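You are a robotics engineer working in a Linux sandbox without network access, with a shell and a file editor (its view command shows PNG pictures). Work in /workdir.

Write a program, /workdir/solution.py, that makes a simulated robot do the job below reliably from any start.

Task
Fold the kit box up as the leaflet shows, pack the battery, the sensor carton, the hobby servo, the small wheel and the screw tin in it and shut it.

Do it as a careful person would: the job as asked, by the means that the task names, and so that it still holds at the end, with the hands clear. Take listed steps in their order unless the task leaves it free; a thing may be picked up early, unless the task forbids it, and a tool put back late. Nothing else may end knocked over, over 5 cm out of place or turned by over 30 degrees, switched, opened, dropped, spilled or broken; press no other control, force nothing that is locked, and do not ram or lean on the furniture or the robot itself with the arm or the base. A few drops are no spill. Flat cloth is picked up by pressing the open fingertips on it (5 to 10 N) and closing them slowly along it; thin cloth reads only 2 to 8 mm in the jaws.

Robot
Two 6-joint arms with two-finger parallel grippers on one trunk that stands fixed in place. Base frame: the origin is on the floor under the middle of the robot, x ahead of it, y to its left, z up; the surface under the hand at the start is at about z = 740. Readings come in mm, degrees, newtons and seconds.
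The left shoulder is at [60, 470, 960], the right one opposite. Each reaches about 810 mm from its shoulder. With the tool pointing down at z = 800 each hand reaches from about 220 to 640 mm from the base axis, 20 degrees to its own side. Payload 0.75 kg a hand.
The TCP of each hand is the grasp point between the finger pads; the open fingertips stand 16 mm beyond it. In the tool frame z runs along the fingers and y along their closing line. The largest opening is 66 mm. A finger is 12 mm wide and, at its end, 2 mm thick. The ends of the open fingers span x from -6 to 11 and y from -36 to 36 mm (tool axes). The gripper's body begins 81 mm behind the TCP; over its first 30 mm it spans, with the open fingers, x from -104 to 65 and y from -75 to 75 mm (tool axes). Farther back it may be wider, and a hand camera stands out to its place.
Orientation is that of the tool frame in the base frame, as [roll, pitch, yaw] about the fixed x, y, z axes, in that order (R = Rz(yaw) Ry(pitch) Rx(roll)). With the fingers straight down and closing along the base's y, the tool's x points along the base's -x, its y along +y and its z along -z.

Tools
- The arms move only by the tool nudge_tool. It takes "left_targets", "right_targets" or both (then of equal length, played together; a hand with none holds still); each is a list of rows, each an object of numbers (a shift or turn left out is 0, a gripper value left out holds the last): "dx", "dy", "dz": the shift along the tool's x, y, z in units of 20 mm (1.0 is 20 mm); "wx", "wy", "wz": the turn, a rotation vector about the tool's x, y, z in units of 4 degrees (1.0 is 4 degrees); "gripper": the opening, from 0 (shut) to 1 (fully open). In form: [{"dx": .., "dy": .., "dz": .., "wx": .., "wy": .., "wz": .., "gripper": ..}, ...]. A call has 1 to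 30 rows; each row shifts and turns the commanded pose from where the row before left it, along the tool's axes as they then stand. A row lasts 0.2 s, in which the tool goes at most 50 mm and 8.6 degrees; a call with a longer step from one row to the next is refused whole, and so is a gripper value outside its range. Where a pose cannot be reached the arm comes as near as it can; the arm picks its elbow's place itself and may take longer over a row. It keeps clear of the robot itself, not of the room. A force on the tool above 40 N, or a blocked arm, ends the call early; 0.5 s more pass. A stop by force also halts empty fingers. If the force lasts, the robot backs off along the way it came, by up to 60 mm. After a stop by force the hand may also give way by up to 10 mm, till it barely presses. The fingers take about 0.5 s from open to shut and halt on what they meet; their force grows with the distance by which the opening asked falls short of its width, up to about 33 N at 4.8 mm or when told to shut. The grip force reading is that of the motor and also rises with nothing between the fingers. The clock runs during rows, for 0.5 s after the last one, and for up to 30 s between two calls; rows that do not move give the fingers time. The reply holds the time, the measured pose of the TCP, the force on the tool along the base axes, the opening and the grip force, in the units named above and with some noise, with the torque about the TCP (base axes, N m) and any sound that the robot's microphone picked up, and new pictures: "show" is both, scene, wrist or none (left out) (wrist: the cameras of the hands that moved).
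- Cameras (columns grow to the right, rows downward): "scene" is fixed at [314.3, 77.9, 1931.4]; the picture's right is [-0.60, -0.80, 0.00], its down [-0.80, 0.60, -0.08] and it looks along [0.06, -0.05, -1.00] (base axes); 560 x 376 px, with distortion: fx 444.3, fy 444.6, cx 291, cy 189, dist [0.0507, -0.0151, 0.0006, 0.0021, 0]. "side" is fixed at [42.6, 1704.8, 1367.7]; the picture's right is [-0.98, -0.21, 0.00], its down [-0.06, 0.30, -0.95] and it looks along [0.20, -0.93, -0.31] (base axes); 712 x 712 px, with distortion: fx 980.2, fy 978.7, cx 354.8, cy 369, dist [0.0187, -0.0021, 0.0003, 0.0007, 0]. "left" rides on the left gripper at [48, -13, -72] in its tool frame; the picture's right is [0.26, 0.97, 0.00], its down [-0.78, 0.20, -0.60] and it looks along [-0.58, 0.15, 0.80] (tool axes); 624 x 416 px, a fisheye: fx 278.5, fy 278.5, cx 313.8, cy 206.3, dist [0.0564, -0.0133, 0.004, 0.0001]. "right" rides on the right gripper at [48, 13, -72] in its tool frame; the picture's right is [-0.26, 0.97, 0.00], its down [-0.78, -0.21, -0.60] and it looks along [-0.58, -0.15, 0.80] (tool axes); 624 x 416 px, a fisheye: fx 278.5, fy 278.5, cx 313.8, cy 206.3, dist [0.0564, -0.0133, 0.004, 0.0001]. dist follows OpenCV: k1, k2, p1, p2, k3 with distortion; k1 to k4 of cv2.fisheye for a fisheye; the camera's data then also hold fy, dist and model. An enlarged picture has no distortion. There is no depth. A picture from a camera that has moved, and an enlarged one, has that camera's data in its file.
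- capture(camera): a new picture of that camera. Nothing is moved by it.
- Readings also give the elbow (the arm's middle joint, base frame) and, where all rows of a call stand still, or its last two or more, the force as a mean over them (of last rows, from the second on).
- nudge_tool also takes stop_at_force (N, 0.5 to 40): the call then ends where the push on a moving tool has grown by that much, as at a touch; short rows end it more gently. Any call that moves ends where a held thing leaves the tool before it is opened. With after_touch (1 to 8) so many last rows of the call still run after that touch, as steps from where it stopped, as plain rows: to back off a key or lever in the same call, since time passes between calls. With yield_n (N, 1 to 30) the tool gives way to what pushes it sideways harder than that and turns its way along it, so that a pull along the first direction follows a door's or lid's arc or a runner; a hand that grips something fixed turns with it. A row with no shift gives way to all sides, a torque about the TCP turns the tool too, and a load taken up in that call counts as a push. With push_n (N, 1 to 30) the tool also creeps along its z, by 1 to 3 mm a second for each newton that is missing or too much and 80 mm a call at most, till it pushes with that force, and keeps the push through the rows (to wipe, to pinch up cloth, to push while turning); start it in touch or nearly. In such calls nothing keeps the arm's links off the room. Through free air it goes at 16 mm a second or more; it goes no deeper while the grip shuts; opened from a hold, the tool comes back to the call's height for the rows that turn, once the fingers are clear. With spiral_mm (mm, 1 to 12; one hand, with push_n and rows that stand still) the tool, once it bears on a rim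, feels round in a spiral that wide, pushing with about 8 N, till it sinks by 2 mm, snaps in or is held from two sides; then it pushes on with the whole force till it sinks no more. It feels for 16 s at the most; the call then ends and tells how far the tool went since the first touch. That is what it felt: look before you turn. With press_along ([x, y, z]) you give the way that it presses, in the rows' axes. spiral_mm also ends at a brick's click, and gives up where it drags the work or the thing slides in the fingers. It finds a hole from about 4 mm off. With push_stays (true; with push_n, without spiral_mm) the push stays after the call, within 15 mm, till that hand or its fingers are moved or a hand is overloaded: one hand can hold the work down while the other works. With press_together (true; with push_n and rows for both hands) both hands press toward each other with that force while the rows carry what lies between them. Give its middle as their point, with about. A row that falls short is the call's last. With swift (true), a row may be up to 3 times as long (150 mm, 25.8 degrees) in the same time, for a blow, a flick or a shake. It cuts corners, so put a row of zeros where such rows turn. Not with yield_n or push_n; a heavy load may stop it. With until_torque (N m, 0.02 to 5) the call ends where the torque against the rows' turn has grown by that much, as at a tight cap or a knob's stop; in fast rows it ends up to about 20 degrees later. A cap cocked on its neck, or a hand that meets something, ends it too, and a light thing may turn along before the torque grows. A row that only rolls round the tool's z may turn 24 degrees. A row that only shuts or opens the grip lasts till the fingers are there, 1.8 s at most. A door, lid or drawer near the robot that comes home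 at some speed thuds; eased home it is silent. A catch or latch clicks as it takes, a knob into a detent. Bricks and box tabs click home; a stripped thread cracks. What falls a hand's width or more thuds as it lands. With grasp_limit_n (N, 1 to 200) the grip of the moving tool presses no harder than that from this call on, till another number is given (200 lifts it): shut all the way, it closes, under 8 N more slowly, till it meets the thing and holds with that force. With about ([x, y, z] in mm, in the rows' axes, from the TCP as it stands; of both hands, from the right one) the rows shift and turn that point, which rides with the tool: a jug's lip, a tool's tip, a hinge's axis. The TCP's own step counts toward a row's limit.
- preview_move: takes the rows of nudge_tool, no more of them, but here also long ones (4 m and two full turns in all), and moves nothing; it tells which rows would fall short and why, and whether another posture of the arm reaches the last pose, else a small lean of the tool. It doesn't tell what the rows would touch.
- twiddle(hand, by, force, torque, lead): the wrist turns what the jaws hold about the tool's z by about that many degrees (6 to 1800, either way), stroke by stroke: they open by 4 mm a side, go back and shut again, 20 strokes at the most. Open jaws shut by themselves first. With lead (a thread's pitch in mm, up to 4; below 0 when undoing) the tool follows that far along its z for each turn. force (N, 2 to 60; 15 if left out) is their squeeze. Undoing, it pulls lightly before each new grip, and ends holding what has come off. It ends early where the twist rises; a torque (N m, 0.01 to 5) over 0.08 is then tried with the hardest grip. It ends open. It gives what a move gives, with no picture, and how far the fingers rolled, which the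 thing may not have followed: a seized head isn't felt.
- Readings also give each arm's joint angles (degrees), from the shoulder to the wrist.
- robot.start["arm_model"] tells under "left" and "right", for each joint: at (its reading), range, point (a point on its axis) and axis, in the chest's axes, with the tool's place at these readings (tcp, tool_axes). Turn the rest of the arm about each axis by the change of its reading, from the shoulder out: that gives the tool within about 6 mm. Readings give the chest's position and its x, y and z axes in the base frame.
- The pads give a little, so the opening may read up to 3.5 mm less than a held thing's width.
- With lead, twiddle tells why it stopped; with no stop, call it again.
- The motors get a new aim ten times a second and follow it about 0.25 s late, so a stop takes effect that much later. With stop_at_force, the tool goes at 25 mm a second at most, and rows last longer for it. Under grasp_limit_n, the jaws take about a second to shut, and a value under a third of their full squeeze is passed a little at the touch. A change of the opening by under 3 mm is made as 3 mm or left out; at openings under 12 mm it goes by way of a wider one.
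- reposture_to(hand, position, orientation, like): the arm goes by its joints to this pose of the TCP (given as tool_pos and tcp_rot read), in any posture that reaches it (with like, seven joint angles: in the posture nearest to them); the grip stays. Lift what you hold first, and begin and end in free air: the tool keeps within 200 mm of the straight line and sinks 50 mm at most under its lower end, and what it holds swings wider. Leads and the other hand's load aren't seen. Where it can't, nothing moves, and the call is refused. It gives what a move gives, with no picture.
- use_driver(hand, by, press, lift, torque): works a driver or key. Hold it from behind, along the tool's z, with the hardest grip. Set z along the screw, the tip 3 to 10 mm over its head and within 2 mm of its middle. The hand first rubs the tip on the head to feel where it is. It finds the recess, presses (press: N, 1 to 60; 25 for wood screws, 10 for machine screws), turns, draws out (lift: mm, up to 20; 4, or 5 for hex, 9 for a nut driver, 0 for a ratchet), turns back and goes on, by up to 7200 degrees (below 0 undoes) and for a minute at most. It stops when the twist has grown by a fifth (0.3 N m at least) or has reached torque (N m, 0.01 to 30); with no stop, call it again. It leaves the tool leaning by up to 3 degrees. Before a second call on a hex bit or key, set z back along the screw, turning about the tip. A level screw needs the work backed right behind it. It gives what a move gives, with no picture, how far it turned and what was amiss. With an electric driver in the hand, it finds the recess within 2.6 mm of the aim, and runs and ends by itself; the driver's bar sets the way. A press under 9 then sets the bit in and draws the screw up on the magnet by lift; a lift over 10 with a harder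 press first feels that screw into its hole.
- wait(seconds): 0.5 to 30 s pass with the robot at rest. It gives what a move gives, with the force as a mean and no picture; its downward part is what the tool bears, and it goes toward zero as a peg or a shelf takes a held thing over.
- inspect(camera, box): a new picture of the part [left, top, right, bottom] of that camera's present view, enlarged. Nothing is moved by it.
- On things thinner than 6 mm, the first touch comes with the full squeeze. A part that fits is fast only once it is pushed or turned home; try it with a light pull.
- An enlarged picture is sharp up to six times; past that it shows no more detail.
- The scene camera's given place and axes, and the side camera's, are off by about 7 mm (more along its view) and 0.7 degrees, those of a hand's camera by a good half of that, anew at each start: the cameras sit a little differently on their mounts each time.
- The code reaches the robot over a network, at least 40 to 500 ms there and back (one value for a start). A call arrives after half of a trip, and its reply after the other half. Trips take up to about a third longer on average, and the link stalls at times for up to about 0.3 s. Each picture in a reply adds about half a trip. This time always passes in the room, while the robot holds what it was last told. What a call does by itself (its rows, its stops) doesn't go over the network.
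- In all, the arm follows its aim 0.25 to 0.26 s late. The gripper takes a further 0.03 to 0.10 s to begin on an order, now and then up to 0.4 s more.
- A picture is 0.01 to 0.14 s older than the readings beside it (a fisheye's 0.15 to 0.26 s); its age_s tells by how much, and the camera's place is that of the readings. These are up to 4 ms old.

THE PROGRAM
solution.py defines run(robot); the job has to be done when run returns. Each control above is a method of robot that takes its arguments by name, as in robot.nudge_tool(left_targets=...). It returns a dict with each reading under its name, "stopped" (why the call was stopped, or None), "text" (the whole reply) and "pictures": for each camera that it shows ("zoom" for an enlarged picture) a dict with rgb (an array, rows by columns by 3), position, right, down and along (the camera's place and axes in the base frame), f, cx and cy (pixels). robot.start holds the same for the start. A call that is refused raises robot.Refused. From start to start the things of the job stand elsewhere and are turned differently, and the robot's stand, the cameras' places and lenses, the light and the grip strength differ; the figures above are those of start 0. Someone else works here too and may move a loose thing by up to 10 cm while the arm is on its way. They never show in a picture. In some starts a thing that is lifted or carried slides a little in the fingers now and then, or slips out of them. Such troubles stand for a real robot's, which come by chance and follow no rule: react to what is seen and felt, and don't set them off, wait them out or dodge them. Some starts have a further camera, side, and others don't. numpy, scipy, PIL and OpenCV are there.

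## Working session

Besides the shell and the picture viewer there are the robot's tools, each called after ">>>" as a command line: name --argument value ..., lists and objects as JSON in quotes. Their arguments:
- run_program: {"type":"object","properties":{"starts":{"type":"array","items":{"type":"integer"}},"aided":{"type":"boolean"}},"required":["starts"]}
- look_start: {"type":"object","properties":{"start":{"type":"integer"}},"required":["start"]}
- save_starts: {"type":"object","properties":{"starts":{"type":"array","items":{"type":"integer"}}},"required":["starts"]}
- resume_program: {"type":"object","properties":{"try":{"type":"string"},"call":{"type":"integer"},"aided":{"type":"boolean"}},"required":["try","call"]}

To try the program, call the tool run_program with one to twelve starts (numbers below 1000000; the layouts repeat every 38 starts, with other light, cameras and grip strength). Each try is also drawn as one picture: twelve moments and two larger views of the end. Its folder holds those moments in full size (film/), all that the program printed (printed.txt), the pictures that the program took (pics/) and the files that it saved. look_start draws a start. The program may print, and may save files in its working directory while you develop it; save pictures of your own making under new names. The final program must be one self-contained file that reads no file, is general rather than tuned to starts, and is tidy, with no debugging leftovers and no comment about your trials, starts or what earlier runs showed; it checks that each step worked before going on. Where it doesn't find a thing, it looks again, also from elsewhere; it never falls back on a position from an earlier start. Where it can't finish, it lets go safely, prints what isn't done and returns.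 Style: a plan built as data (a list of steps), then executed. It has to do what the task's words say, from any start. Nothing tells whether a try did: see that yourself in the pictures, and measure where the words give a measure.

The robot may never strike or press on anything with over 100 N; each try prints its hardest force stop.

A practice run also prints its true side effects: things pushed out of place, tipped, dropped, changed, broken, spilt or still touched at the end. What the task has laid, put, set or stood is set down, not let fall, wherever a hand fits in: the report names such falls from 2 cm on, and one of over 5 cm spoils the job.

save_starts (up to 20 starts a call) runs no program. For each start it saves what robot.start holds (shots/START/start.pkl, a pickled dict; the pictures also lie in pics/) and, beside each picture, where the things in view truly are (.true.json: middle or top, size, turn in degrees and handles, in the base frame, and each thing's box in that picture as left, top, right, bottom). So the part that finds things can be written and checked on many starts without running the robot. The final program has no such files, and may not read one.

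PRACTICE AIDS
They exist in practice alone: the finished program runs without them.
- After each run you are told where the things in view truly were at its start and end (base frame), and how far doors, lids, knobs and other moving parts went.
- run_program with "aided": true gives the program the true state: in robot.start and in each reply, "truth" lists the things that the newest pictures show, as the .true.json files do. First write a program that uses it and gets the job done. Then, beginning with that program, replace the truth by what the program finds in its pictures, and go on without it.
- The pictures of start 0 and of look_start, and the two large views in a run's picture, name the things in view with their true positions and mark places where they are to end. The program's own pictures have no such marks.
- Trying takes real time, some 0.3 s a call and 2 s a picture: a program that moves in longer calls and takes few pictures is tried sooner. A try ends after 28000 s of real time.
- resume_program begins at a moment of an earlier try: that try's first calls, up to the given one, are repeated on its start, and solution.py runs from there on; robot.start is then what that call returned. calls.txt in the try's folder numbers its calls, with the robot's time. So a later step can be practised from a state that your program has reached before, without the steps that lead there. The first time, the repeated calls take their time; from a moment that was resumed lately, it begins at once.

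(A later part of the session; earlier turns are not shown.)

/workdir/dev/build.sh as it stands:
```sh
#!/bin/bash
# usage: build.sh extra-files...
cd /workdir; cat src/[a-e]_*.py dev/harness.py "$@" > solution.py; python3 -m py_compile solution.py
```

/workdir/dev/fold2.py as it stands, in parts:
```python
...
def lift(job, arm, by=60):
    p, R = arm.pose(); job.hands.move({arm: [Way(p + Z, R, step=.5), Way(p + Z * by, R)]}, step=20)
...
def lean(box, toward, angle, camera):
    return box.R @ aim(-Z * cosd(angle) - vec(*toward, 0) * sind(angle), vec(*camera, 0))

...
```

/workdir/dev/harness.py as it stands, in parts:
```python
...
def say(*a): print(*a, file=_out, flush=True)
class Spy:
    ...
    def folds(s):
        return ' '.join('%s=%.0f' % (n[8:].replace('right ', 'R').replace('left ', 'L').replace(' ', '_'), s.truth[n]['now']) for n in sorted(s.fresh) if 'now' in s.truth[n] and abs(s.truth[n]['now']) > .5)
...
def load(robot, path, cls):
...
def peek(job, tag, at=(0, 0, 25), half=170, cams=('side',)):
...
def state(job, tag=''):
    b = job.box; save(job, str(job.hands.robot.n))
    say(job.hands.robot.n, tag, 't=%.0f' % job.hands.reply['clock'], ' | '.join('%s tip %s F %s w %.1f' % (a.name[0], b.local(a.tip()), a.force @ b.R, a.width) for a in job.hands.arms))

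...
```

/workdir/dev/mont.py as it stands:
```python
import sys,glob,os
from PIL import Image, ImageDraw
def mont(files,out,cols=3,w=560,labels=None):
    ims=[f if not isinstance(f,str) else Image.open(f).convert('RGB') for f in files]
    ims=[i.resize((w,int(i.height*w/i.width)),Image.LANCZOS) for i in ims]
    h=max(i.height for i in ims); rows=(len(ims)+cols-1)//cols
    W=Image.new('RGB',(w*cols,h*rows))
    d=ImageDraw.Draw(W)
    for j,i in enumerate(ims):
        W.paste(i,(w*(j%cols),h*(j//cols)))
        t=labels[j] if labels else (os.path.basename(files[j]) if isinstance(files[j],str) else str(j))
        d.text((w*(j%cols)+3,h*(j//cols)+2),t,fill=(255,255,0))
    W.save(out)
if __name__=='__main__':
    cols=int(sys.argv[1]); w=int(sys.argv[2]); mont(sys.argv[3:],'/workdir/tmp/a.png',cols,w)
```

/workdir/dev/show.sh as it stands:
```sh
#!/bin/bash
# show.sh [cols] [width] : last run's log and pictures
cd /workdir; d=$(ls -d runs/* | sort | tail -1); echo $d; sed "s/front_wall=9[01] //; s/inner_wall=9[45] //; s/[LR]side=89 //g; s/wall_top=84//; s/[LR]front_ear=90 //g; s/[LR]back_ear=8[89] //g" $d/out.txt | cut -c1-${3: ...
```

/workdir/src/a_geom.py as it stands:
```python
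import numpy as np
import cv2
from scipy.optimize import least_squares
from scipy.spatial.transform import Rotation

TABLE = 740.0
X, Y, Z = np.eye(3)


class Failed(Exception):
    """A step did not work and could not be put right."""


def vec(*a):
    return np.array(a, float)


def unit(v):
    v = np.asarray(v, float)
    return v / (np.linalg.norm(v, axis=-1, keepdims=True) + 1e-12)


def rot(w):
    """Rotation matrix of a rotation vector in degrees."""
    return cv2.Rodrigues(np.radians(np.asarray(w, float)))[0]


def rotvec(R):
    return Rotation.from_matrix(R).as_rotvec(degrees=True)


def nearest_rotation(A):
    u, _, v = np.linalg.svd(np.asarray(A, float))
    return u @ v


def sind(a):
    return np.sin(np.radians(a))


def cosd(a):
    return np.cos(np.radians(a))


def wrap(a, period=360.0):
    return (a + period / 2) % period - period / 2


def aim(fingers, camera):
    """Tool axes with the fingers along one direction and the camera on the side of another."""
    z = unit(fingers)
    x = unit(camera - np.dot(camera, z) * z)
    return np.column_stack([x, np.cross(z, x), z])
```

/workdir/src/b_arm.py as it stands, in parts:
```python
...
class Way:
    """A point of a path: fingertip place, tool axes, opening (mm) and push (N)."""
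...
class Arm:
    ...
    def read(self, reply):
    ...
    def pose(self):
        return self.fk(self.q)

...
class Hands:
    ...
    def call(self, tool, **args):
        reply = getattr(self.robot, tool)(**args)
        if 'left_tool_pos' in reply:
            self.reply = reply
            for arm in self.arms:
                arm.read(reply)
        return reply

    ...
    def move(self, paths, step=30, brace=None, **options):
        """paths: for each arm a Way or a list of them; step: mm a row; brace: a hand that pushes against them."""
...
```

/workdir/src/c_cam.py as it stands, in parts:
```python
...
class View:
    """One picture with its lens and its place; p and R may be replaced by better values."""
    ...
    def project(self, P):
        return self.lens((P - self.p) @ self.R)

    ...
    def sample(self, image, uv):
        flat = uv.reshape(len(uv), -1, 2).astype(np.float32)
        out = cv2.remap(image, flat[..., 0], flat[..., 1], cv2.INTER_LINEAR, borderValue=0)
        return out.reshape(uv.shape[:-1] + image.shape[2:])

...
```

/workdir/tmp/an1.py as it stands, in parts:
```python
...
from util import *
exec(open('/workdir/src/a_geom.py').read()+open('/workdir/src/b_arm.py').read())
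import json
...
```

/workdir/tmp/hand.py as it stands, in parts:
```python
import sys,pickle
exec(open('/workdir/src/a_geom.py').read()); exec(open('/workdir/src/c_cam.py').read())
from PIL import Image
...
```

```bash
cd /workdir && dev/show.sh 4 400
```

```text
runs/050_start0
200 Fclear side back_wall=90 Lback_ear=90 Llid_wing=100 lid=58 lid_flap=78 Rback_ear=90 wall_top=85 box [417.0, 77.0, 741.0] 178.0
200  t=469 l tip [  -0.2 -150.    95.6] F [-3.3  0.8 -1.6] w 0.0 | r tip [ 1.4 77.2 68.3] F [1.3 2.  1.7] w 65.6
[1.3 0.4 0.3]
202 l71 side back_wall=90 Lback_ear=90 Llid_wing=100 lid=70 lid_flap=78 Rback_ear=90 wall_top=85 box [417.0, 78.0, 741.0] 178.0
202  t=470 l tip [  -0.1 -150.2   95.4] F [-2.2  1.2 -0.3] w 0.0 | r tip [ 1.2 71.6 57.8] F [2.  2.4 2.4] w 65.9
   hand gap 91.0
bend [ 0.1  4.1 -4.3]
204 bend side back_wall=87 Llid_wing=100 lid=75 lid_flap=114 wall_top=85 box [419.0, 77.0, 741.0] 177.0
205 bend scene back_wall=87 Llid_wing=100 lid=75 lid_flap=114 wall_top=85 box [419.0, 77.0, 741.0] 177.0
205  t=474 l tip [ -0.1 -74.4  92. ] F [  2.1 -10.4   1.3] w 0.0 | r tip [-1.5 72.7 57.2] F [4.1 8.9 6.4] w 65.1
   hand gap 95.0
enter [ 2.7  9.6 -4.6]
207 enter side back_wall=87 Llid_wing=99 lid=85 lid_flap=108 wall_top=85 box [418.0, 73.0, 744.0] 179.0 tilt 1
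208 enter scene back_wall=87 Llid_wing=99 lid=85 lid_flap=108 wall_top=85 box [418.0, 73.0, 744.0] 179.0 tilt 1
208  t=476 l tip [  2.1 -76.3  63. ] F [-2.4 -9.3  3.3] w 0.0 | r tip [-3.3 74.8 57.3] F [2.4 7.9 4.2] w 65.9
```

View /workdir/tmp/a.png

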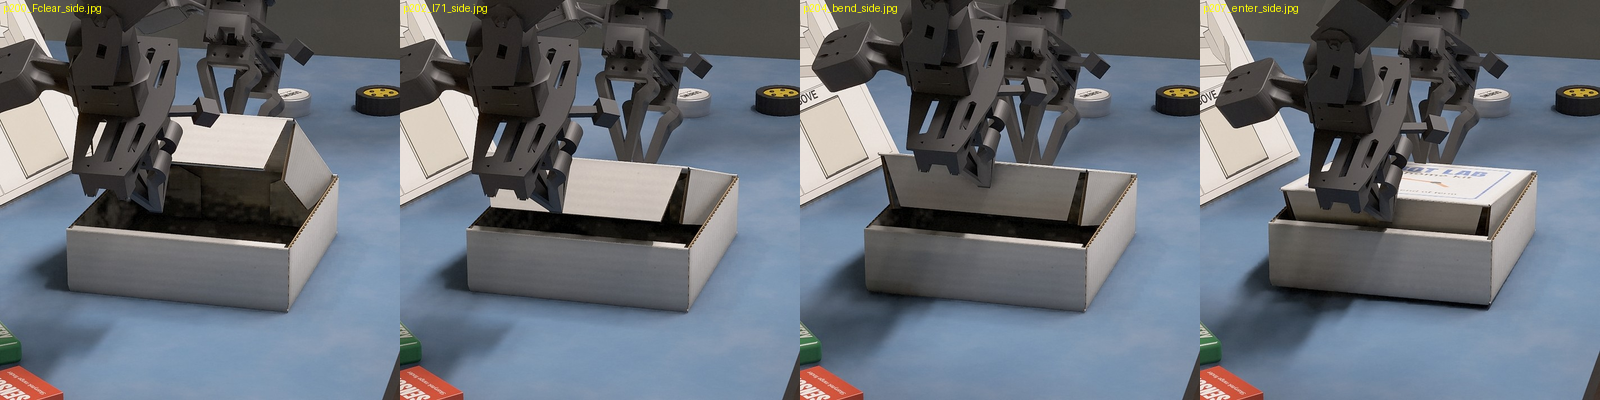

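```bash
cd /workdir && cat > dev/e34.py <<'EOF'
def alltruth(job, tag):
    spy = job.hands.robot
    for cam in ('scene',):
        job.hands.call('capture', camera=cam); say(spy.n, tag, cam, spy.folds(), spy.box())
def run(robot):
    job = load(robot, '050_start0/ck_208.pkl', Job)
    H, box = job.hands, job.box; F, K = H.arms; P = box.point
    p, R = F.pose()
    H.move({F: [Way(p + box.R @ vec(0, -16, 3), R, step=3), Way(P(0, -100, 95), R)]}, step=15); peek(job, 'out', (0, 0, 60), 170); state(job)
    H.move({F: [Way(P(0, -65, 95), R), Way(P(0, -65, 75), R, step=10), Way(P(0, -65, 56), R, push=(0, 0, -10), step=3, dwell=2)]}, step=15); peek(job, 'press', (0, 0, 60), 170); state(job)
    p, RK = K.pose()
    H.move({K: [Way(p + box.R @ vec(0, 4, 4), RK, step=2), Way(p + box.R @ vec(0, 30, 80), RK)]}, step=15); peek(job, 'Koff', (0, 0, 60), 170); state(job)
    lift(job, F, 90); peek(job, 'Foff', (0, 0, 60), 170); state(job)
    for k in range(3):
        H.call('wait', seconds=10); peek(job, 'w%d' % k, (0, 0, 60), 170)
    alltruth(job, 'end')
EOF
dev/build.sh dev/job0.py dev/fold[2345].py dev/e34.py
```

```text
(no output)
```

>>> resume_program --try "050_start0" --call 208 --aided true

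```text
start 0: the program ran to its end; ended at 520 s after 15 calls; force stops 0; side effects: kit box lid is still touched; picture: runs/051_start0/film.png
truly, at the start (base frame, mm): kit box middle [410.0, 48.0, 741.0], turned 179.0 degrees; battery middle [540.0, 304.0, 749.0], turned 128.0 degrees; kit box inside top [410.0, 46.0, 743.0], turned 179.0 degrees; sensor carton middle [483.0, 406.0, 750.0], turned -41.0 degrees; hobby servo middle [301.0, 436.0, 750.0], turned 20.0 degrees; small wheel middle [341.0, -412.0, 750.0], turned 125.0 degrees; screw tin middle [435.0, -381.0, 750.0], turned 57.0 degrees; kit box right back ear middle [289.0, -72.0, 741.0], turned to 0.0 degrees (shut 90.0, open 0.0); kit box back wall middle [407.0, -76.0, 741.0], turned to -0.0 degrees (shut 90.0, open 0.0); kit box right lid wing middle [296.0, -194.0, 741.0], turned to 0.0 degrees (shut 90.0, open 0.0); kit box lid middle [404.0, -194.0, 741.0], turned to 0.0 degrees (shut 90.0, open 0.0); kit box right side middle [292.0, 51.0, 741.0], turned to 0.0 degrees (shut 90.0, open 0.0); kit box wall top middle [414.0, 201.0, 741.0], turned to -0.0 degrees (shut 90.0, open 0.0); kit box front wall middle [413.0, 171.0, 741.0], turned to -0.0 degrees (shut 90.0, open 0.0); kit box inner wall middle [415.0, 230.0, 741.0], turned to -0.0 degrees (shut 90.0, open 0.0); kit box right front ear middle [295.0, 173.0, 741.0], turned to -0.0 degrees (shut 90.0, open 0.0)
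truly, at the end (base frame, mm): kit box middle [415.0, 69.0, 741.0], turned 178.0 degrees; battery middle [540.0, 304.0, 749.0], turned 128.0 degrees; sensor carton middle [483.0, 406.0, 750.0], turned -41.0 degrees; hobby servo middle [301.0, 436.0, 750.0], turned 20.0 degrees; small wheel middle [341.0, -412.0, 750.0], turned 125.0 degrees; screw tin middle [435.0, -381.0, 750.0], turned 57.0 degrees; kit box lid middle [413.0, -12.0, 870.0], turned to 56.0 degrees (shut 90.0, open 0.0); kit box left lid wing middle [497.0, 6.0, 864.0], turned to 98.6 degrees (shut 90.0, open 0.0); kit box lid flap middle [415.0, 48.0, 941.0], turned to 92.0 degrees (shut 90.0, open 0.0); kit box right lid wing middle [330.0, 10.0, 864.0], turned to 98.3 degrees (shut 90.0, open 0.0); kit box wall top middle [418.0, 163.0, 795.0], turned to 84.9 degrees (shut 90.0, open 0.0); kit box back wall middle [412.0, -40.0, 765.0], turned to 60.6 degrees (shut 90.0, open 0.0); kit box inner wall middle [418.0, 159.0, 769.0], turned to 94.3 degrees (shut 90.0, open 0.0); kit box front wall middle [418.0, 166.0, 768.0], turned to 89.5 degrees (shut 90.0, open 0.0); kit box left back ear middle [475.0, -26.0, 769.0], turned to 88.4 degrees (shut 90.0, open 0.0); kit box right back ear middle [350.0, -23.0, 769.0], turned to 88.3 degrees (shut 90.0, open 0.0)
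truly, parts that move: kit box right back ear turns from 90 (shut) to 0 (open) degrees: 0 at the start, 0 to 90.1 on the way, 88.3 at the end; kit box back wall turns from 90 (shut) to 0 (open) degrees: -0 at the start, -0 to 90.5 on the way, 60.6 at the end; kit box right lid wing turns from 90 (shut) to 0 (open) degrees: 0 at the start, 0 to 99.3 on the way, 98.3 at the end; kit box lid turns from 90 (shut) to 0 (open) degrees: 0 at the start, 0 to 88.6 on the way, 56 at the end; kit box right side turns from 90 (shut) to 0 (open) degrees: 0 at the start, 0 to 0 on the way, 0 at the end; kit box wall top turns from 90 (shut) to 0 (open) degrees: -0 at the start, -0 to 85 on the way, 84.9 at the end; kit box front wall turns from 90 (shut) to 0 (open) degrees: -0 at the start, -0 to 90.5 on the way, 89.5 at the end; kit box inner wall turns from 90 (shut) to 0 (open) degrees: -0 at the start, -0 to 94.3 on the way, 94.3 at the end
```

```bash
cd /workdir && dev/show.sh 4 400
```

```text
runs/051_start0
210 out side back_wall=86 Llid_wing=99 lid=77 lid_flap=92 Rlid_wing=98 wall_top=85 box [414.0, 76.0, 741.0] 179.0
210  t=479 l tip [  0.7 -98.8  95. ] F [ 0.2 -0.1 -2.4] w 0.0 | r tip [-0.4 72.4 56.6] F [1.1 1.8 1.6] w 65.9
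212 press side back_wall=87 Llid_wing=99 lid=89 lid_flap=100 Rlid_wing=98 wall_top=85 box [417.0, 73.0, 741.0] 178.0
212  t=483 l tip [ -4.8 -80.1  52.2] F [ 1.5 -7.9 10.2] w 0.0 | r tip [-2.8 73.6 56.3] F [0.9 4.9 2.7] w 65.9
214 Koff side back_wall=87 Llid_wing=99 lid=89 lid_flap=100 Rlid_wing=98 wall_top=85 box [415.0, 70.0, 741.0] 178.0
214  t=485 l tip [ -2.9 -76.3  52.1] F [ 0.8 -4.6  9.9] w 0.0 | r tip [ -3.1 104.9 135.2] F [-2.3 -3.1 -1.1] w 65.6
216 Foff side back_wall=62 Llid_wing=99 lid=56 lid_flap=92 Rlid_wing=98 wall_top=85 box [415.0, 69.0, 741.0] 178.0
216  t=488 l tip [ -2.  -76.7 141.6] F [-0.3  0.3 -2.2] w 0.0 | r tip [ -3.1 105.1 135.8] F [-2.9 -3.1 -0.9] w 65.6
218 w0 side back_wall=61 Llid_wing=99 lid=56 lid_flap=92 Rlid_wing=98 wall_top=85 box [415.0, 69.0, 741.0] 178.0
220 w1 side back_wall=61 Llid_wing=99 lid=56 lid_flap=92 Rlid_wing=98 wall_top=85 box [415.0, 69.0, 741.0] 178.0
222 w2 side back_wall=61 Llid_wing=99 lid=56 lid_flap=92 Rlid_wing=98 wall_top=85 box [415.0, 69.0, 741.0] 178.0
223 end scene back_wall=61 Llid_wing=99 lid=56 lid_flap=92 Rlid_wing=98 wall_top=85 box [415.0, 69.0, 741.0] 178.0
```

View /workdir/tmp/a.png

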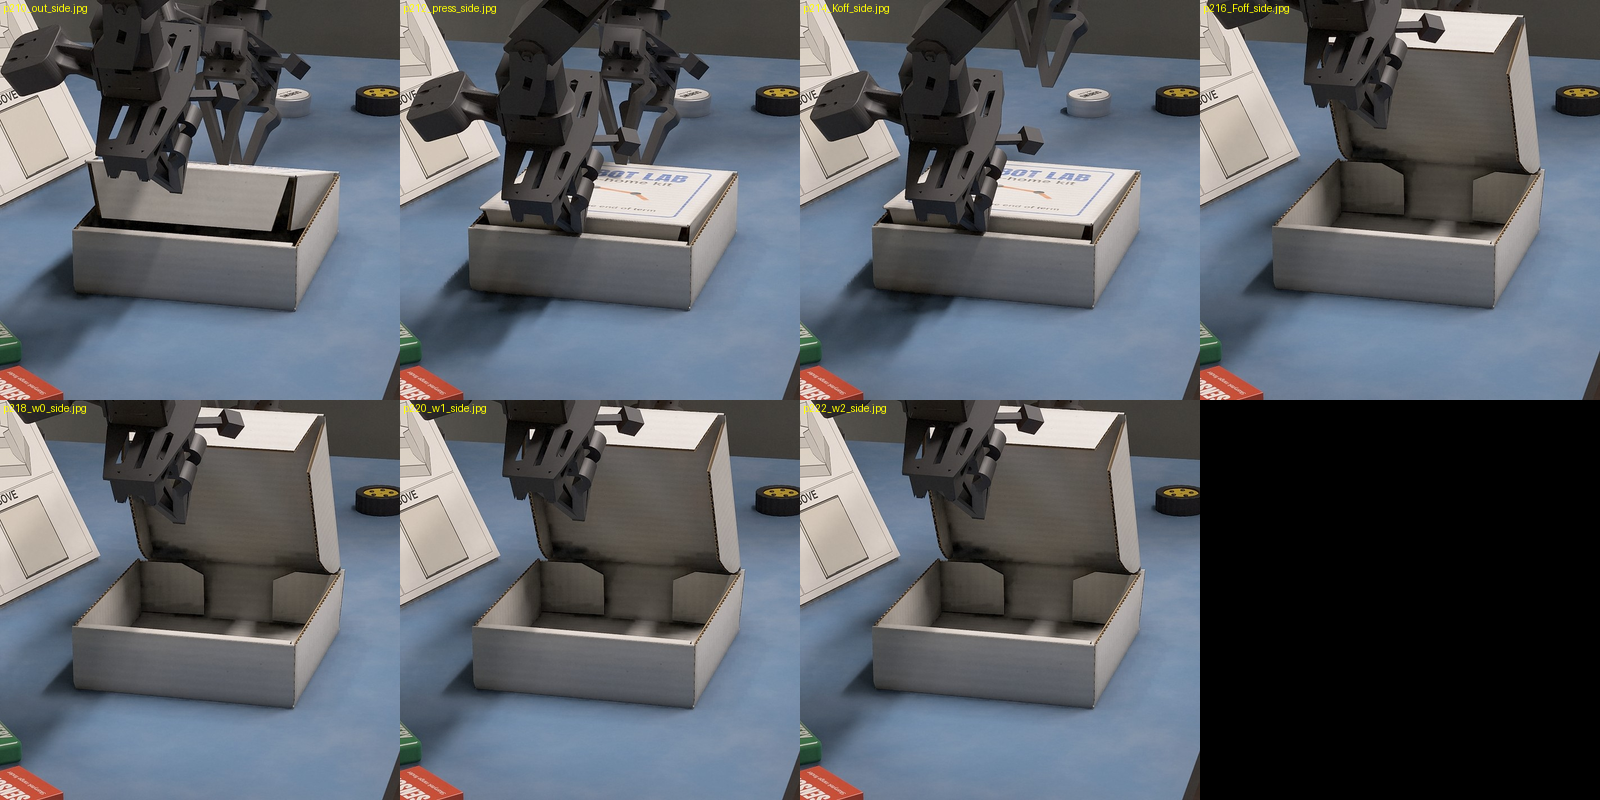

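```bash
cd /workdir && cat > dev/e35.py <<'EOF'
def alltruth(job, tag):
    spy = job.hands.robot
    for cam in ('scene',):
        job.hands.call('capture', camera=cam); say(spy.n, tag, cam, spy.folds(), spy.box())
def run(robot):
    job = load(robot, '051_start0/ck_210.pkl', Job)
    H, box = job.hands, job.box; F, K = H.arms; P = box.point
    R = lean(box, (0, -1), 15, (1, 0))
    H.move({F: [Way(P(0, -100, 125), R), Way(P(0, -50, 125), R), Way(P(0, -50, 98), R, step=10), Way(P(0, -57, 70), R, push=(0, 0, -3), step=4)]}, step=15); peek(job, 'p0', (0, 0, 60), 170); state(job)
    H.move({F: [Way(P(0, -58, 56), R, push=(0, 0, -14), step=2, dwell=3)]}, step=15); peek(job, 'p1', (0, 0, 60), 170); state(job)
    H.move({F: [Way(P(0, -58, 54), R, push=(0, 0, -22), step=1, dwell=3)]}, step=15); peek(job, 'p2', (0, 0, 60), 170); state(job)
    H.call('wait', seconds=6)
    p, RK = K.pose()
    H.move({K: [Way(p + box.R @ vec(0, 4, 4), RK, step=2), Way(p + box.R @ vec(0, 30, 80), RK)]}, step=15); peek(job, 'Koff', (0, 0, 60), 170); state(job)
    lift(job, F, 25); peek(job, 'Foff', (0, 0, 60), 170); state(job)
    for k in range(2):
        H.call('wait', seconds=10); peek(job, 'w%d' % k, (0, 0, 60), 170)
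EOF
dev/build.sh dev/job0.py dev/fold[2345].py dev/e35.py
```

```text
(no output)
```

>>> resume_program --try "051_start0" --call 210 --aided true

```text
start 0: the program ran to its end; ended at 524 s after 15 calls; force stops 2, the hardest at 44 N; side effects: kit box lid is still touched; picture: runs/052_start0/film.png
truly, at the start (base frame, mm): kit box middle [410.0, 48.0, 741.0], turned 179.0 degrees; battery middle [540.0, 304.0, 749.0], turned 128.0 degrees; kit box inside top [410.0, 46.0, 743.0], turned 179.0 degrees; sensor carton middle [483.0, 406.0, 750.0], turned -41.0 degrees; hobby servo middle [301.0, 436.0, 750.0], turned 20.0 degrees; small wheel middle [341.0, -412.0, 750.0], turned 125.0 degrees; screw tin middle [435.0, -381.0, 750.0], turned 57.0 degrees; kit box right back ear middle [289.0, -72.0, 741.0], turned to 0.0 degrees (shut 90.0, open 0.0); kit box back wall middle [407.0, -76.0, 741.0], turned to -0.0 degrees (shut 90.0, open 0.0); kit box right lid wing middle [296.0, -194.0, 741.0], turned to 0.0 degrees (shut 90.0, open 0.0); kit box lid middle [404.0, -194.0, 741.0], turned to 0.0 degrees (shut 90.0, open 0.0); kit box right side middle [292.0, 51.0, 741.0], turned to 0.0 degrees (shut 90.0, open 0.0); kit box wall top middle [414.0, 201.0, 741.0], turned to -0.0 degrees (shut 90.0, open 0.0); kit box front wall middle [413.0, 171.0, 741.0], turned to -0.0 degrees (shut 90.0, open 0.0); kit box inner wall middle [415.0, 230.0, 741.0], turned to -0.0 degrees (shut 90.0, open 0.0); kit box right front ear middle [295.0, 173.0, 741.0], turned to -0.0 degrees (shut 90.0, open 0.0)
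truly, at the end (base frame, mm): kit box middle [417.0, 75.0, 741.0], turned 179.0 degrees; battery middle [540.0, 304.0, 749.0], turned 128.0 degrees; sensor carton middle [483.0, 406.0, 750.0], turned -41.0 degrees; hobby servo middle [301.0, 436.0, 750.0], turned 20.0 degrees; small wheel middle [341.0, -412.0, 750.0], turned 125.0 degrees; screw tin middle [435.0, -381.0, 750.0], turned 57.0 degrees; kit box lid flap middle [418.0, 151.0, 847.0], turned to 89.6 degrees (shut 90.0, open 0.0); kit box lid middle [416.0, 59.0, 831.0], turned to 71.4 degrees (shut 90.0, open 0.0); kit box wall top middle [418.0, 169.0, 794.0], turned to 92.4 degrees (shut 90.0, open 0.0); kit box inner wall middle [418.0, 165.0, 768.0], turned to 86.8 degrees (shut 90.0, open 0.0); kit box left lid wing middle [500.0, 69.0, 813.0], turned to 98.8 degrees (shut 90.0, open 0.0); kit box front wall middle [418.0, 172.0, 768.0], turned to 89.5 degrees (shut 90.0, open 0.0); kit box right lid wing middle [333.0, 71.0, 813.0], turned to 98.5 degrees (shut 90.0, open 0.0); kit box back wall middle [415.0, -23.0, 768.0], turned to 85.2 degrees (shut 90.0, open 0.0); kit box right front ear middle [356.0, 170.0, 768.0], turned to 89.6 degrees (shut 90.0, open 0.0); kit box left back ear middle [478.0, -19.0, 768.0], turned to 89.3 degrees (shut 90.0, open 0.0)
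truly, parts that move: kit box right back ear turns from 90 (shut) to 0 (open) degrees: 0 at the start, 0 to 89.4 on the way, 89.3 at the end; kit box back wall turns from 90 (shut) to 0 (open) degrees: -0 at the start, -0 to 87 on the way, 85.2 at the end; kit box right lid wing turns from 90 (shut) to 0 (open) degrees: 0 at the start, 0 to 98.5 on the way, 98.5 at the end; kit box lid turns from 90 (shut) to 0 (open) degrees: 0 at the start, 0 to 85.1 on the way, 71.4 at the end; kit box right side turns from 90 (shut) to 0 (open) degrees: 0 at the start, 0 to 0 on the way, 0 at the end; kit box wall top turns from 90 (shut) to 0 (open) degrees: -0 at the start, -0 to 92.5 on the way, 92.4 at the end; kit box front wall turns from 90 (shut) to 0 (open) degrees: -0 at the start, -0 to 89.5 on the way, 89.5 at the end; kit box inner wall turns from 90 (shut) to 0 (open) degrees: -0 at the start, -0 to 94.3 on the way, 86.8 at the end
```

```bash
cd /workdir && dev/show.sh 4 400
```

```text
runs/052_start0
212 p0 side back_wall=86 front_wall=89 inner_wall=90 Llid_wing=99 lid=80 lid_flap=89 Rlid_wing=98 wall_top=90 box [415.0, 75.0, 741.0] 179.0
212  t=483 l tip [ -1.8 -48.8  92.6] F [10.5 -8.7 34.8] w 0.0 | r tip [-1.  72.6 56. ] F [0.4 2.7 1.4] w 65.9
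213 !! {'stopped': 'stopped in row 12 (left hand): the force on the tool passed its limit at 44 N (the readings are from after the stop); the commanded pose is now the me
214 p1 side back_wall=86 front_wall=89 inner_wall=88 Llid_wing=99 lid=80 lid_flap=89 Rlid_wing=98 wall_top=91 box [416.0, 75.0, 741.0] 179.0
214  t=487 l tip [ -2.5 -48.6  93.1] F [ 1.1 -0.7  5.7] w 0.0 | r tip [-2.3 73.  55.9] F [-0.4 -0.9  1.1] w 65.9
215 !! {'stopped': 'stopped in row 23 (left hand): the force on the tool passed its limit at 41 N (the readings are from after the stop); the commanded pose is now the me
216 p2 side back_wall=86 inner_wall=87 Llid_wing=99 lid=80 lid_flap=89 Rlid_wing=98 wall_top=92 box [417.0, 74.0, 741.0] 179.0
216  t=492 l tip [ -3.7 -48.   92.7] F [ 0.7 -0.4  5.2] w 0.0 | r tip [-2.6 73.5 56. ] F [0.6 0.5 0.8] w 65.9
219 Koff side back_wall=86 inner_wall=87 Llid_wing=99 lid=80 lid_flap=90 Rlid_wing=98 wall_top=92 box [417.0, 74.0, 741.0] 179.0
219  t=501 l tip [ -3.7 -47.9  93.1] F [0.6 0.  0.3] w 0.0 | r tip [ -8.4 109.6 139.6] F [-3.2 -3.1 -0.4] w 65.6
221 Foff side back_wall=86 inner_wall=87 Llid_wing=99 lid=73 lid_flap=90 Rlid_wing=98 wall_top=92 box [417.0, 75.0, 741.0] 179.0
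221  t=503 l tip [ -2.4 -48.8 115.5] F [-0.5  1.1 -2.2] w 0.0 | r tip [ -8.2 110.  139.7] F [-2.9 -3.2 -1.6] w 65.6
223 w0 side back_wall=85 inner_wall=87 Llid_wing=99 lid=72 lid_flap=90 Rlid_wing=98 wall_top=92 box [417.0, 75.0, 741.0] 179.0
225 w1 side back_wall=85 inner_wall=87 Llid_wing=99 lid=71 lid_flap=90 Rlid_wing=98 wall_top=92 box [417.0, 75.0, 741.0] 179.0
```

View /workdir/tmp/a.png

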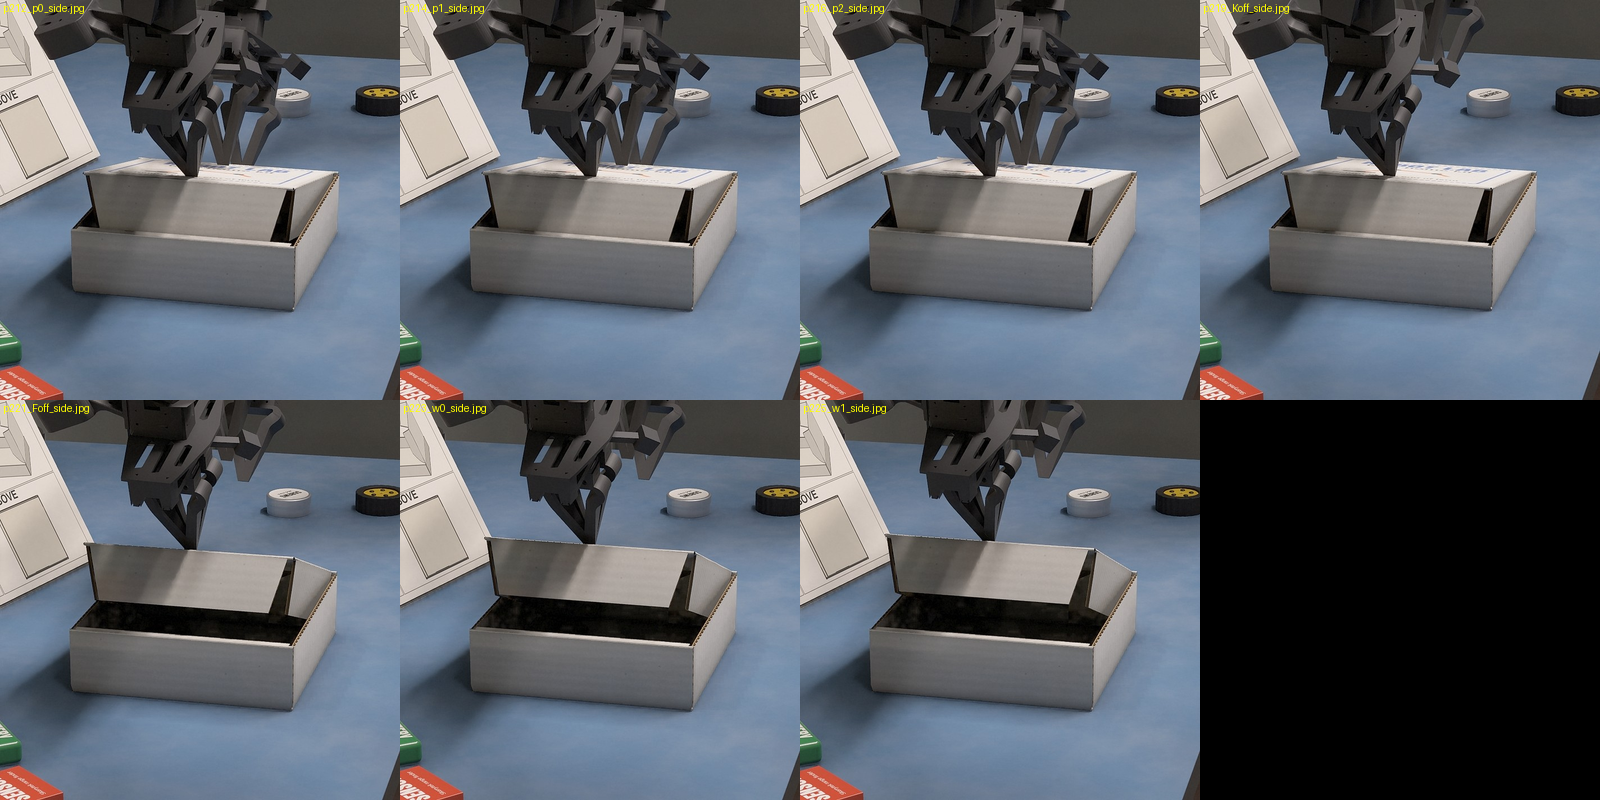

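```bash
cd /workdir && cat > dev/e36.py <<'EOF'
def run(robot):
    job = load(robot, '050_start0/ck_208.pkl', Job)
    H, box = job.hands, job.box; F, K = H.arms; P = box.point
    p, R = F.pose(); pk, RK = K.pose()
    H.move({K: Way(pk + box.R @ vec(0, -3, -11), RK, push=box.R @ vec(0, -5, -8), step=2, dwell=2), F: [Way(p, R, push=F.push, dwell=3), Way(p + box.R @ vec(0, -16, 3), R, step=3)]}); peek(job, 'K', (0, 0, 60), 170); state(job)
    R = lean(box, (0, -1), 15, (1, 0))
    H.move({F: [Way(P(0, -100, 100), R), Way(P(0, -55, 100), R), Way(P(0, -55, 80), R, step=10), Way(P(0, -58, 56), R, push=(0, 0, -3), step=4)]}, step=15); peek(job, 'p0', (0, 0, 60), 170); state(job)
    H.move({F: [Way(P(0, -58, 56), R, push=(0, 0, -14), step=2, dwell=3)]}, step=15); peek(job, 'p1', (0, 0, 60), 170); state(job)
    H.move({F: [Way(P(0, -58, 54), R, push=(0, 0, -22), step=1, dwell=3)]}, step=15); peek(job, 'p2', (0, 0, 60), 170); state(job)
    H.call('wait', seconds=6)
    p, RK = K.pose()
    H.move({K: [Way(p + box.R @ vec(0, 4, 4), RK, step=2), Way(p + box.R @ vec(0, 30, 80), RK)]}, step=15); peek(job, 'Koff', (0, 0, 60), 170); state(job)
    lift(job, F, 25); peek(job, 'Foff', (0, 0, 60), 170); state(job)
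    for k in range(2):
        H.call('wait', seconds=10); peek(job, 'w%d' % k, (0, 0, 60), 170)
EOF
dev/build.sh dev/job0.py dev/fold[2345].py dev/e36.py
```

```text
(no output)
```

>>> resume_program --try "050_start0" --call 208 --aided true

```text
start 0: the program ran to its end; ended at 520 s after 17 calls; force stops 0; side effects: none; picture: runs/053_start0/film.png
truly, at the start (base frame, mm): kit box middle [410.0, 48.0, 741.0], turned 179.0 degrees; battery middle [540.0, 304.0, 749.0], turned 128.0 degrees; kit box inside top [410.0, 46.0, 743.0], turned 179.0 degrees; sensor carton middle [483.0, 406.0, 750.0], turned -41.0 degrees; hobby servo middle [301.0, 436.0, 750.0], turned 20.0 degrees; small wheel middle [341.0, -412.0, 750.0], turned 125.0 degrees; screw tin middle [435.0, -381.0, 750.0], turned 57.0 degrees; kit box right back ear middle [289.0, -72.0, 741.0], turned to 0.0 degrees (shut 90.0, open 0.0); kit box back wall middle [407.0, -76.0, 741.0], turned to -0.0 degrees (shut 90.0, open 0.0); kit box right lid wing middle [296.0, -194.0, 741.0], turned to 0.0 degrees (shut 90.0, open 0.0); kit box lid middle [404.0, -194.0, 741.0], turned to 0.0 degrees (shut 90.0, open 0.0); kit box right side middle [292.0, 51.0, 741.0], turned to 0.0 degrees (shut 90.0, open 0.0); kit box wall top middle [414.0, 201.0, 741.0], turned to -0.0 degrees (shut 90.0, open 0.0); kit box front wall middle [413.0, 171.0, 741.0], turned to -0.0 degrees (shut 90.0, open 0.0); kit box inner wall middle [415.0, 230.0, 741.0], turned to -0.0 degrees (shut 90.0, open 0.0); kit box right front ear middle [295.0, 173.0, 741.0], turned to -0.0 degrees (shut 90.0, open 0.0)
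truly, at the end (base frame, mm): kit box middle [406.0, 79.0, 741.0], turned -180.0 degrees; battery middle [540.0, 304.0, 749.0], turned 128.0 degrees; sensor carton middle [483.0, 406.0, 750.0], turned -41.0 degrees; hobby servo middle [301.0, 436.0, 750.0], turned 20.0 degrees; small wheel middle [341.0, -412.0, 750.0], turned 125.0 degrees; screw tin middle [435.0, -381.0, 750.0], turned 57.0 degrees; kit box lid flap middle [405.0, 164.0, 795.0], turned to 91.4 degrees (shut 90.0, open 0.0); kit box wall top middle [405.0, 173.0, 795.0], turned to 84.9 degrees (shut 90.0, open 0.0); kit box lid middle [406.0, 71.0, 806.0], turned to 85.7 degrees (shut 90.0, open 0.0); kit box inner wall middle [405.0, 169.0, 769.0], turned to 94.3 degrees (shut 90.0, open 0.0); kit box front wall middle [405.0, 176.0, 768.0], turned to 89.5 degrees (shut 90.0, open 0.0); kit box left lid wing middle [490.0, 78.0, 786.0], turned to 98.7 degrees (shut 90.0, open 0.0); kit box back wall middle [407.0, -19.0, 768.0], turned to 87.1 degrees (shut 90.0, open 0.0); kit box right front ear middle [343.0, 172.0, 768.0], turned to 89.6 degrees (shut 90.0, open 0.0); kit box left side middle [498.0, 80.0, 768.0], turned to 89.5 degrees (shut 90.0, open 0.0); kit box right back ear middle [344.0, -15.0, 768.0], turned to 89.4 degrees (shut 90.0, open 0.0)
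truly, parts that move: kit box right back ear turns from 90 (shut) to 0 (open) degrees: 0 at the start, 0 to 90.4 on the way, 89.4 at the end; kit box back wall turns from 90 (shut) to 0 (open) degrees: -0 at the start, -0 to 90.5 on the way, 87.1 at the end; kit box right lid wing turns from 90 (shut) to 0 (open) degrees: 0 at the start, 0 to 98.5 on the way, 98.4 at the end; kit box lid turns from 90 (shut) to 0 (open) degrees: 0 at the start, 0 to 92.2 on the way, 85.7 at the end; kit box right side turns from 90 (shut) to 0 (open) degrees: 0 at the start, 0 to 0 on the way, 0 at the end; kit box wall top turns from 90 (shut) to 0 (open) degrees: -0 at the start, -0 to 84.9 on the way, 84.9 at the end; kit box front wall turns from 90 (shut) to 0 (open) degrees: -0 at the start, -0 to 89.5 on the way, 89.5 at the end; kit box inner wall turns from 90 (shut) to 0 (open) degrees: -0 at the start, -0 to 94.3 on the way, 94.3 at the end
```

```bash
cd /workdir && dev/show.sh 4 400
```

```text
runs/053_start0
210 K side back_wall=90 Llid_wing=99 lid=87 lid_flap=93 Rback_ear=90 Rlid_wing=98 wall_top=85 box [407.0, 78.0, 741.0] -180.0
210  t=479 l tip [  3.  -91.   66.6] F [-2.9  1.4 -2.3] w 0.0 | r tip [ 3.4 68.4 42.9] F [0.7 1.3 2.9] w 65.9
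212 p0 side back_wall=90 Llid_wing=99 lid=90 lid_flap=91 Rback_ear=90 wall_top=85 box [407.0, 78.0, 741.0] -180.0
212  t=483 l tip [  1.3 -58.   55.4] F [-0.8  0.7  2.5] w 0.0 | r tip [ 5.2 67.4 40.9] F [0.2 1.3 1.2] w 65.9
214 p1 side back_wall=90 Llid_wing=99 Lside=90 lid=92 lid_flap=91 Rback_ear=90 wall_top=85 box [406.0, 79.0, 741.0] -180.0
214  t=485 l tip [  2.6 -58.9  50.8] F [ 0.3 -0.1  6.6] w 0.0 | r tip [ 6.2 67.  41. ] F [1.1 0.7 0.9] w 65.6
216 p2 side back_wall=90 Llid_wing=99 Lside=90 lid=92 lid_flap=91 Rback_ear=90 wall_top=85 box [406.0, 79.0, 741.0] -180.0
216  t=487 l tip [  2.5 -58.4  50.7] F [ 0.4  0.5 10.5] w 0.0 | r tip [ 6.3 67.  40.7] F [0.8 1.6 1. ] w 65.9
219 Koff side back_wall=90 Llid_wing=99 Lside=90 lid=92 lid_flap=90 Rlid_wing=98 wall_top=85 box [406.0, 79.0, 741.0] -180.0
219  t=496 l tip [  2.4 -58.4  50.8] F [-0.7  0.3  8.4] w 0.0 | r tip [  6.   98.3 119.1] F [-2.7 -3.2 -1. ] w 65.6
221 Foff side back_wall=87 Llid_wing=99 Lside=90 lid=86 lid_flap=91 wall_top=85 box [406.0, 79.0, 741.0] -180.0
221  t=498 l tip [  2.6 -58.6  76.4] F [-0.8  0.1 -1.9] w 0.0 | r tip [  6.4  98.7 119.2] F [-2.4 -2.8 -1.8] w 65.6
223 w0 side back_wall=87 Llid_wing=99 Lside=90 lid=86 lid_flap=91 wall_top=85 box [406.0, 79.0, 741.0] -180.0
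225 w1 side back_wall=87 Llid_wing=99 Lside=90 lid=86 lid_flap=91 wall_top=85 box [406.0, 79.0, 741.0] -180.0
```

View /workdir/tmp/a.png

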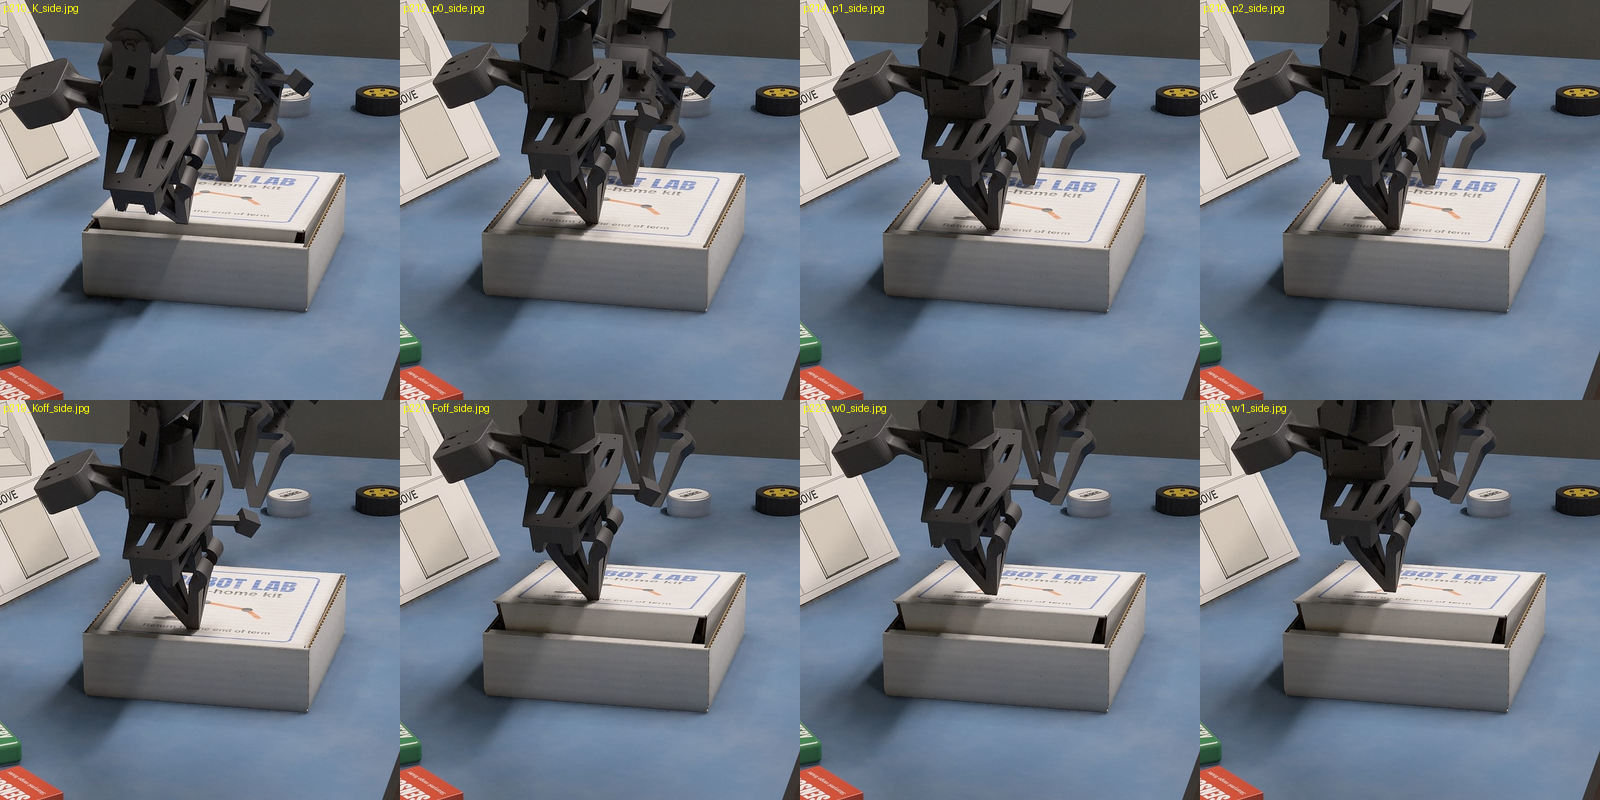

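```bash
cd /workdir
ls shots/0 shots/0/pics; python3 - <<'EOF'
import json
d=json.load(open('/workdir/shots/0/pics/000_scene.true.json'))
print(json.dumps(d)[:2500])
EOF
cat dev/util.py dev/mont.py; ls shots | wc -l
```

```text
shots/0:
pics
start.pkl

shots/0/pics:
000_left.json
000_left.png
000_left.true.json
000_right.json
000_right.png
000_right.true.json
000_scene.json
000_scene.png
000_scene.true.json
000_side.json
000_side.png
000_side.true.json
{"time_s": 0.0, "things": [{"name": "kit box", "centre": [410.0, 48.0, 741.0], "size": [183.0, 193.0, 3.0], "yaw": 179.0, "tilt": 0, "foot_top_z": [740.0, 743.0], "box": [230, 143, 328, 240]}, {"name": "battery", "centre": [540.0, 304.0, 749.0], "size": [70.0, 37.0, 19.0], "yaw": 128.0, "tilt": 0, "foot_top_z": [740.0, 759.0], "box": [163, 197, 178, 225]}, {"name": "kit box inside", "top": [410.0, 46.0, 743.0], "size": [156.0, 156.0], "yaw": 179.0}, {"name": "sensor carton", "centre": [483.0, 406.0, 750.0], "size": [60.0, 44.0, 21.0], "yaw": -41.0, "tilt": 0, "foot_top_z": [740.0, 761.0], "box": [144, 240, 165, 264]}, {"name": "hobby servo", "centre": [301.0, 436.0, 750.0], "size": [54.0, 44.0, 20.0], "yaw": 20.0, "tilt": 0, "foot_top_z": [740.0, 760.0], "box": [175, 302, 190, 321]}, {"name": "small wheel", "centre": [341.0, -412.0, 750.0], "size": [54.0, 54.0, 20.0], "yaw": 125.0, "tilt": 0, "foot_top_z": [740.0, 760.0], "box": [418, 96, 440, 118]}, {"name": "screw tin", "centre": [435.0, -381.0, 750.0], "size": [48.0, 48.0, 20.0], "yaw": 57.0, "tilt": 0, "foot_top_z": [740.0, 760.0], "box": [389, 77, 409, 97]}, {"name": "kit box right back ear", "centre": [289.0, -72.0, 741.0], "handles": [[293.0, -95.0, 741.0]], "moves": "turns", "axis": [-1.0, 0.02, 0.0], "pivot": [289.0, -43.0, 741.0], "now": 0.0, "shut_open": [90.0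, 0.0], "box": [328, 187, 354, 213]}, {"name": "kit box back wall", "centre": [407.0, -76.0, 741.0], "moves": "turns", "axis": [-1.0, 0.02, 0.0], "pivot": [408.0, -49.0, 741.0], "now": -0.0, "shut_open": [90.0, 0.0], "box": [288, 131, 344, 197]}, {"name": "kit box right lid wing", "centre": [296.0, -194.0, 741.0], "handles": [[280.0, -206.0, 741.0]], "moves": "turns", "axis": [0.02, 1.0, 0.0], "pivot": [317.0, -192.0, 741.0], "now": 0.0, "shut_open": [90.0, 0.0], "box": [345, 172, 377, 187]}, {"name": "kit box lid", "centre": [404.0, -194.0, 741.0], "moves": "turns", "axis": [-1.0, 0.02, 0.0], "pivot": [407.0, -102.0, 741.0], "now": 0.0, "shut_open": [90.0, 0.0], "box": [304, 93, 398, 180]}, {"name": "kit box right side", "centre": [292.0, 51.0, 741.0], "moves": "turns", "axis": [0.02, 1.0, 0.0], "pivot": [319.0, 50.0, 741.0], "now": 0.0, "shut_open": [90.0, 0.0], "box": [270, 198, 339, 256]}, {"name": "kit box wall top", "centre": [414.0, 201.0, 741.0], "moves": "turns", "axis": [1.0, -0.02, 0.0], "pivot": [414.0, 197.0, 741.0], "now": -0.0, "shut_open": [90.0, 0.0], "box": [213, 198, 253, 252]}, {"name": "kit box front wall", "centre": [4
import json,numpy as np,cv2,glob,pickle,os
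from PIL import Image
np.set_printoptions(precision=1,suppress=True,linewidth=200)
def load(f):
    f=f.replace('.png','')
    p=json.load(open(f+'.json'))
    p={k:(np.array(v,float) if isinstance(v,list) else v) for k,v in p.items()}
    p['rgb']=np.array(Image.open(f+'.png').convert('RGB')); return p
def truth(i):
    T={}
    for f in glob.glob(f'/workdir/shots/{i}/pics/*.true.json'):
        for t in json.load(open(f))['things']: T[t['name']]=t
    return T
def last(): return sorted(glob.glob('/workdir/runs/*'),key=lambda s:int(os.path.basename(s).split('_')[0]))[-1]
import sys,glob,os
from PIL import Image, ImageDraw
def mont(files,out,cols=3,w=560,labels=None):
    ims=[f if not isinstance(f,str) else Image.open(f).convert('RGB') for f in files]
    ims=[i.resize((w,int(i.height*w/i.width)),Image.LANCZOS) for i in ims]
    h=max(i.height for i in ims); rows=(len(ims)+cols-1)//cols
    W=Image.new('RGB',(w*cols,h*rows))
    d=ImageDraw.Draw(W)
    for j,i in enumerate(ims):
        W.paste(i,(w*(j%cols),h*(j//cols)))
        t=labels[j] if labels else (os.path.basename(files[j]) if isinstance(files[j],str) else str(j))
        d.text((w*(j%cols)+3,h*(j//cols)+2),t,fill=(255,255,0))
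    W.save(out)
if __name__=='__main__':
    cols=int(sys.argv[1]); w=int(sys.argv[2]); mont(sys.argv[3:],'/workdir/tmp/a.png',cols,w)
38
```

```bash
cd /workdir && python3 - <<'EOF'
import sys,pickle,numpy as np,cv2
src=''.join(open('src/'+f).read() for f in ('a_geom.py','b_arm.py','c_cam.py','d_box.py'))
exec(src)
tiles=[]
for s in range(38):
    st=pickle.load(open(f'shots/{s}/start.pkl','rb'))
    v=View(st['pictures']['scene'])
    xs,ys=np.arange(950,50,-4.),np.arange(750,-750,-4.)
    g=np.stack(np.broadcast_arrays(xs[:,None],ys[None],745.),-1)
    im=v.sample(st['pictures']['scene']['rgb'].astype('f4'),v.project(g))
    im=(255*(im/255)**.7).astype('u1').copy()
    cv2.putText(im,str(s),(3,16),0,.6,(255,255,0),2)
    tiles.append(im)
tiles+= [tiles[0]*0]*2
for k in range(2):
    T=tiles[20*k:20*k+20]
    m=np.vstack([np.hstack(T[i*4:i*4+4]) for i in range(5)])
    cv2.imwrite(f'tmp/lay{k}.png',m[...,::-1])
EOF
```

```text
(no output)
```

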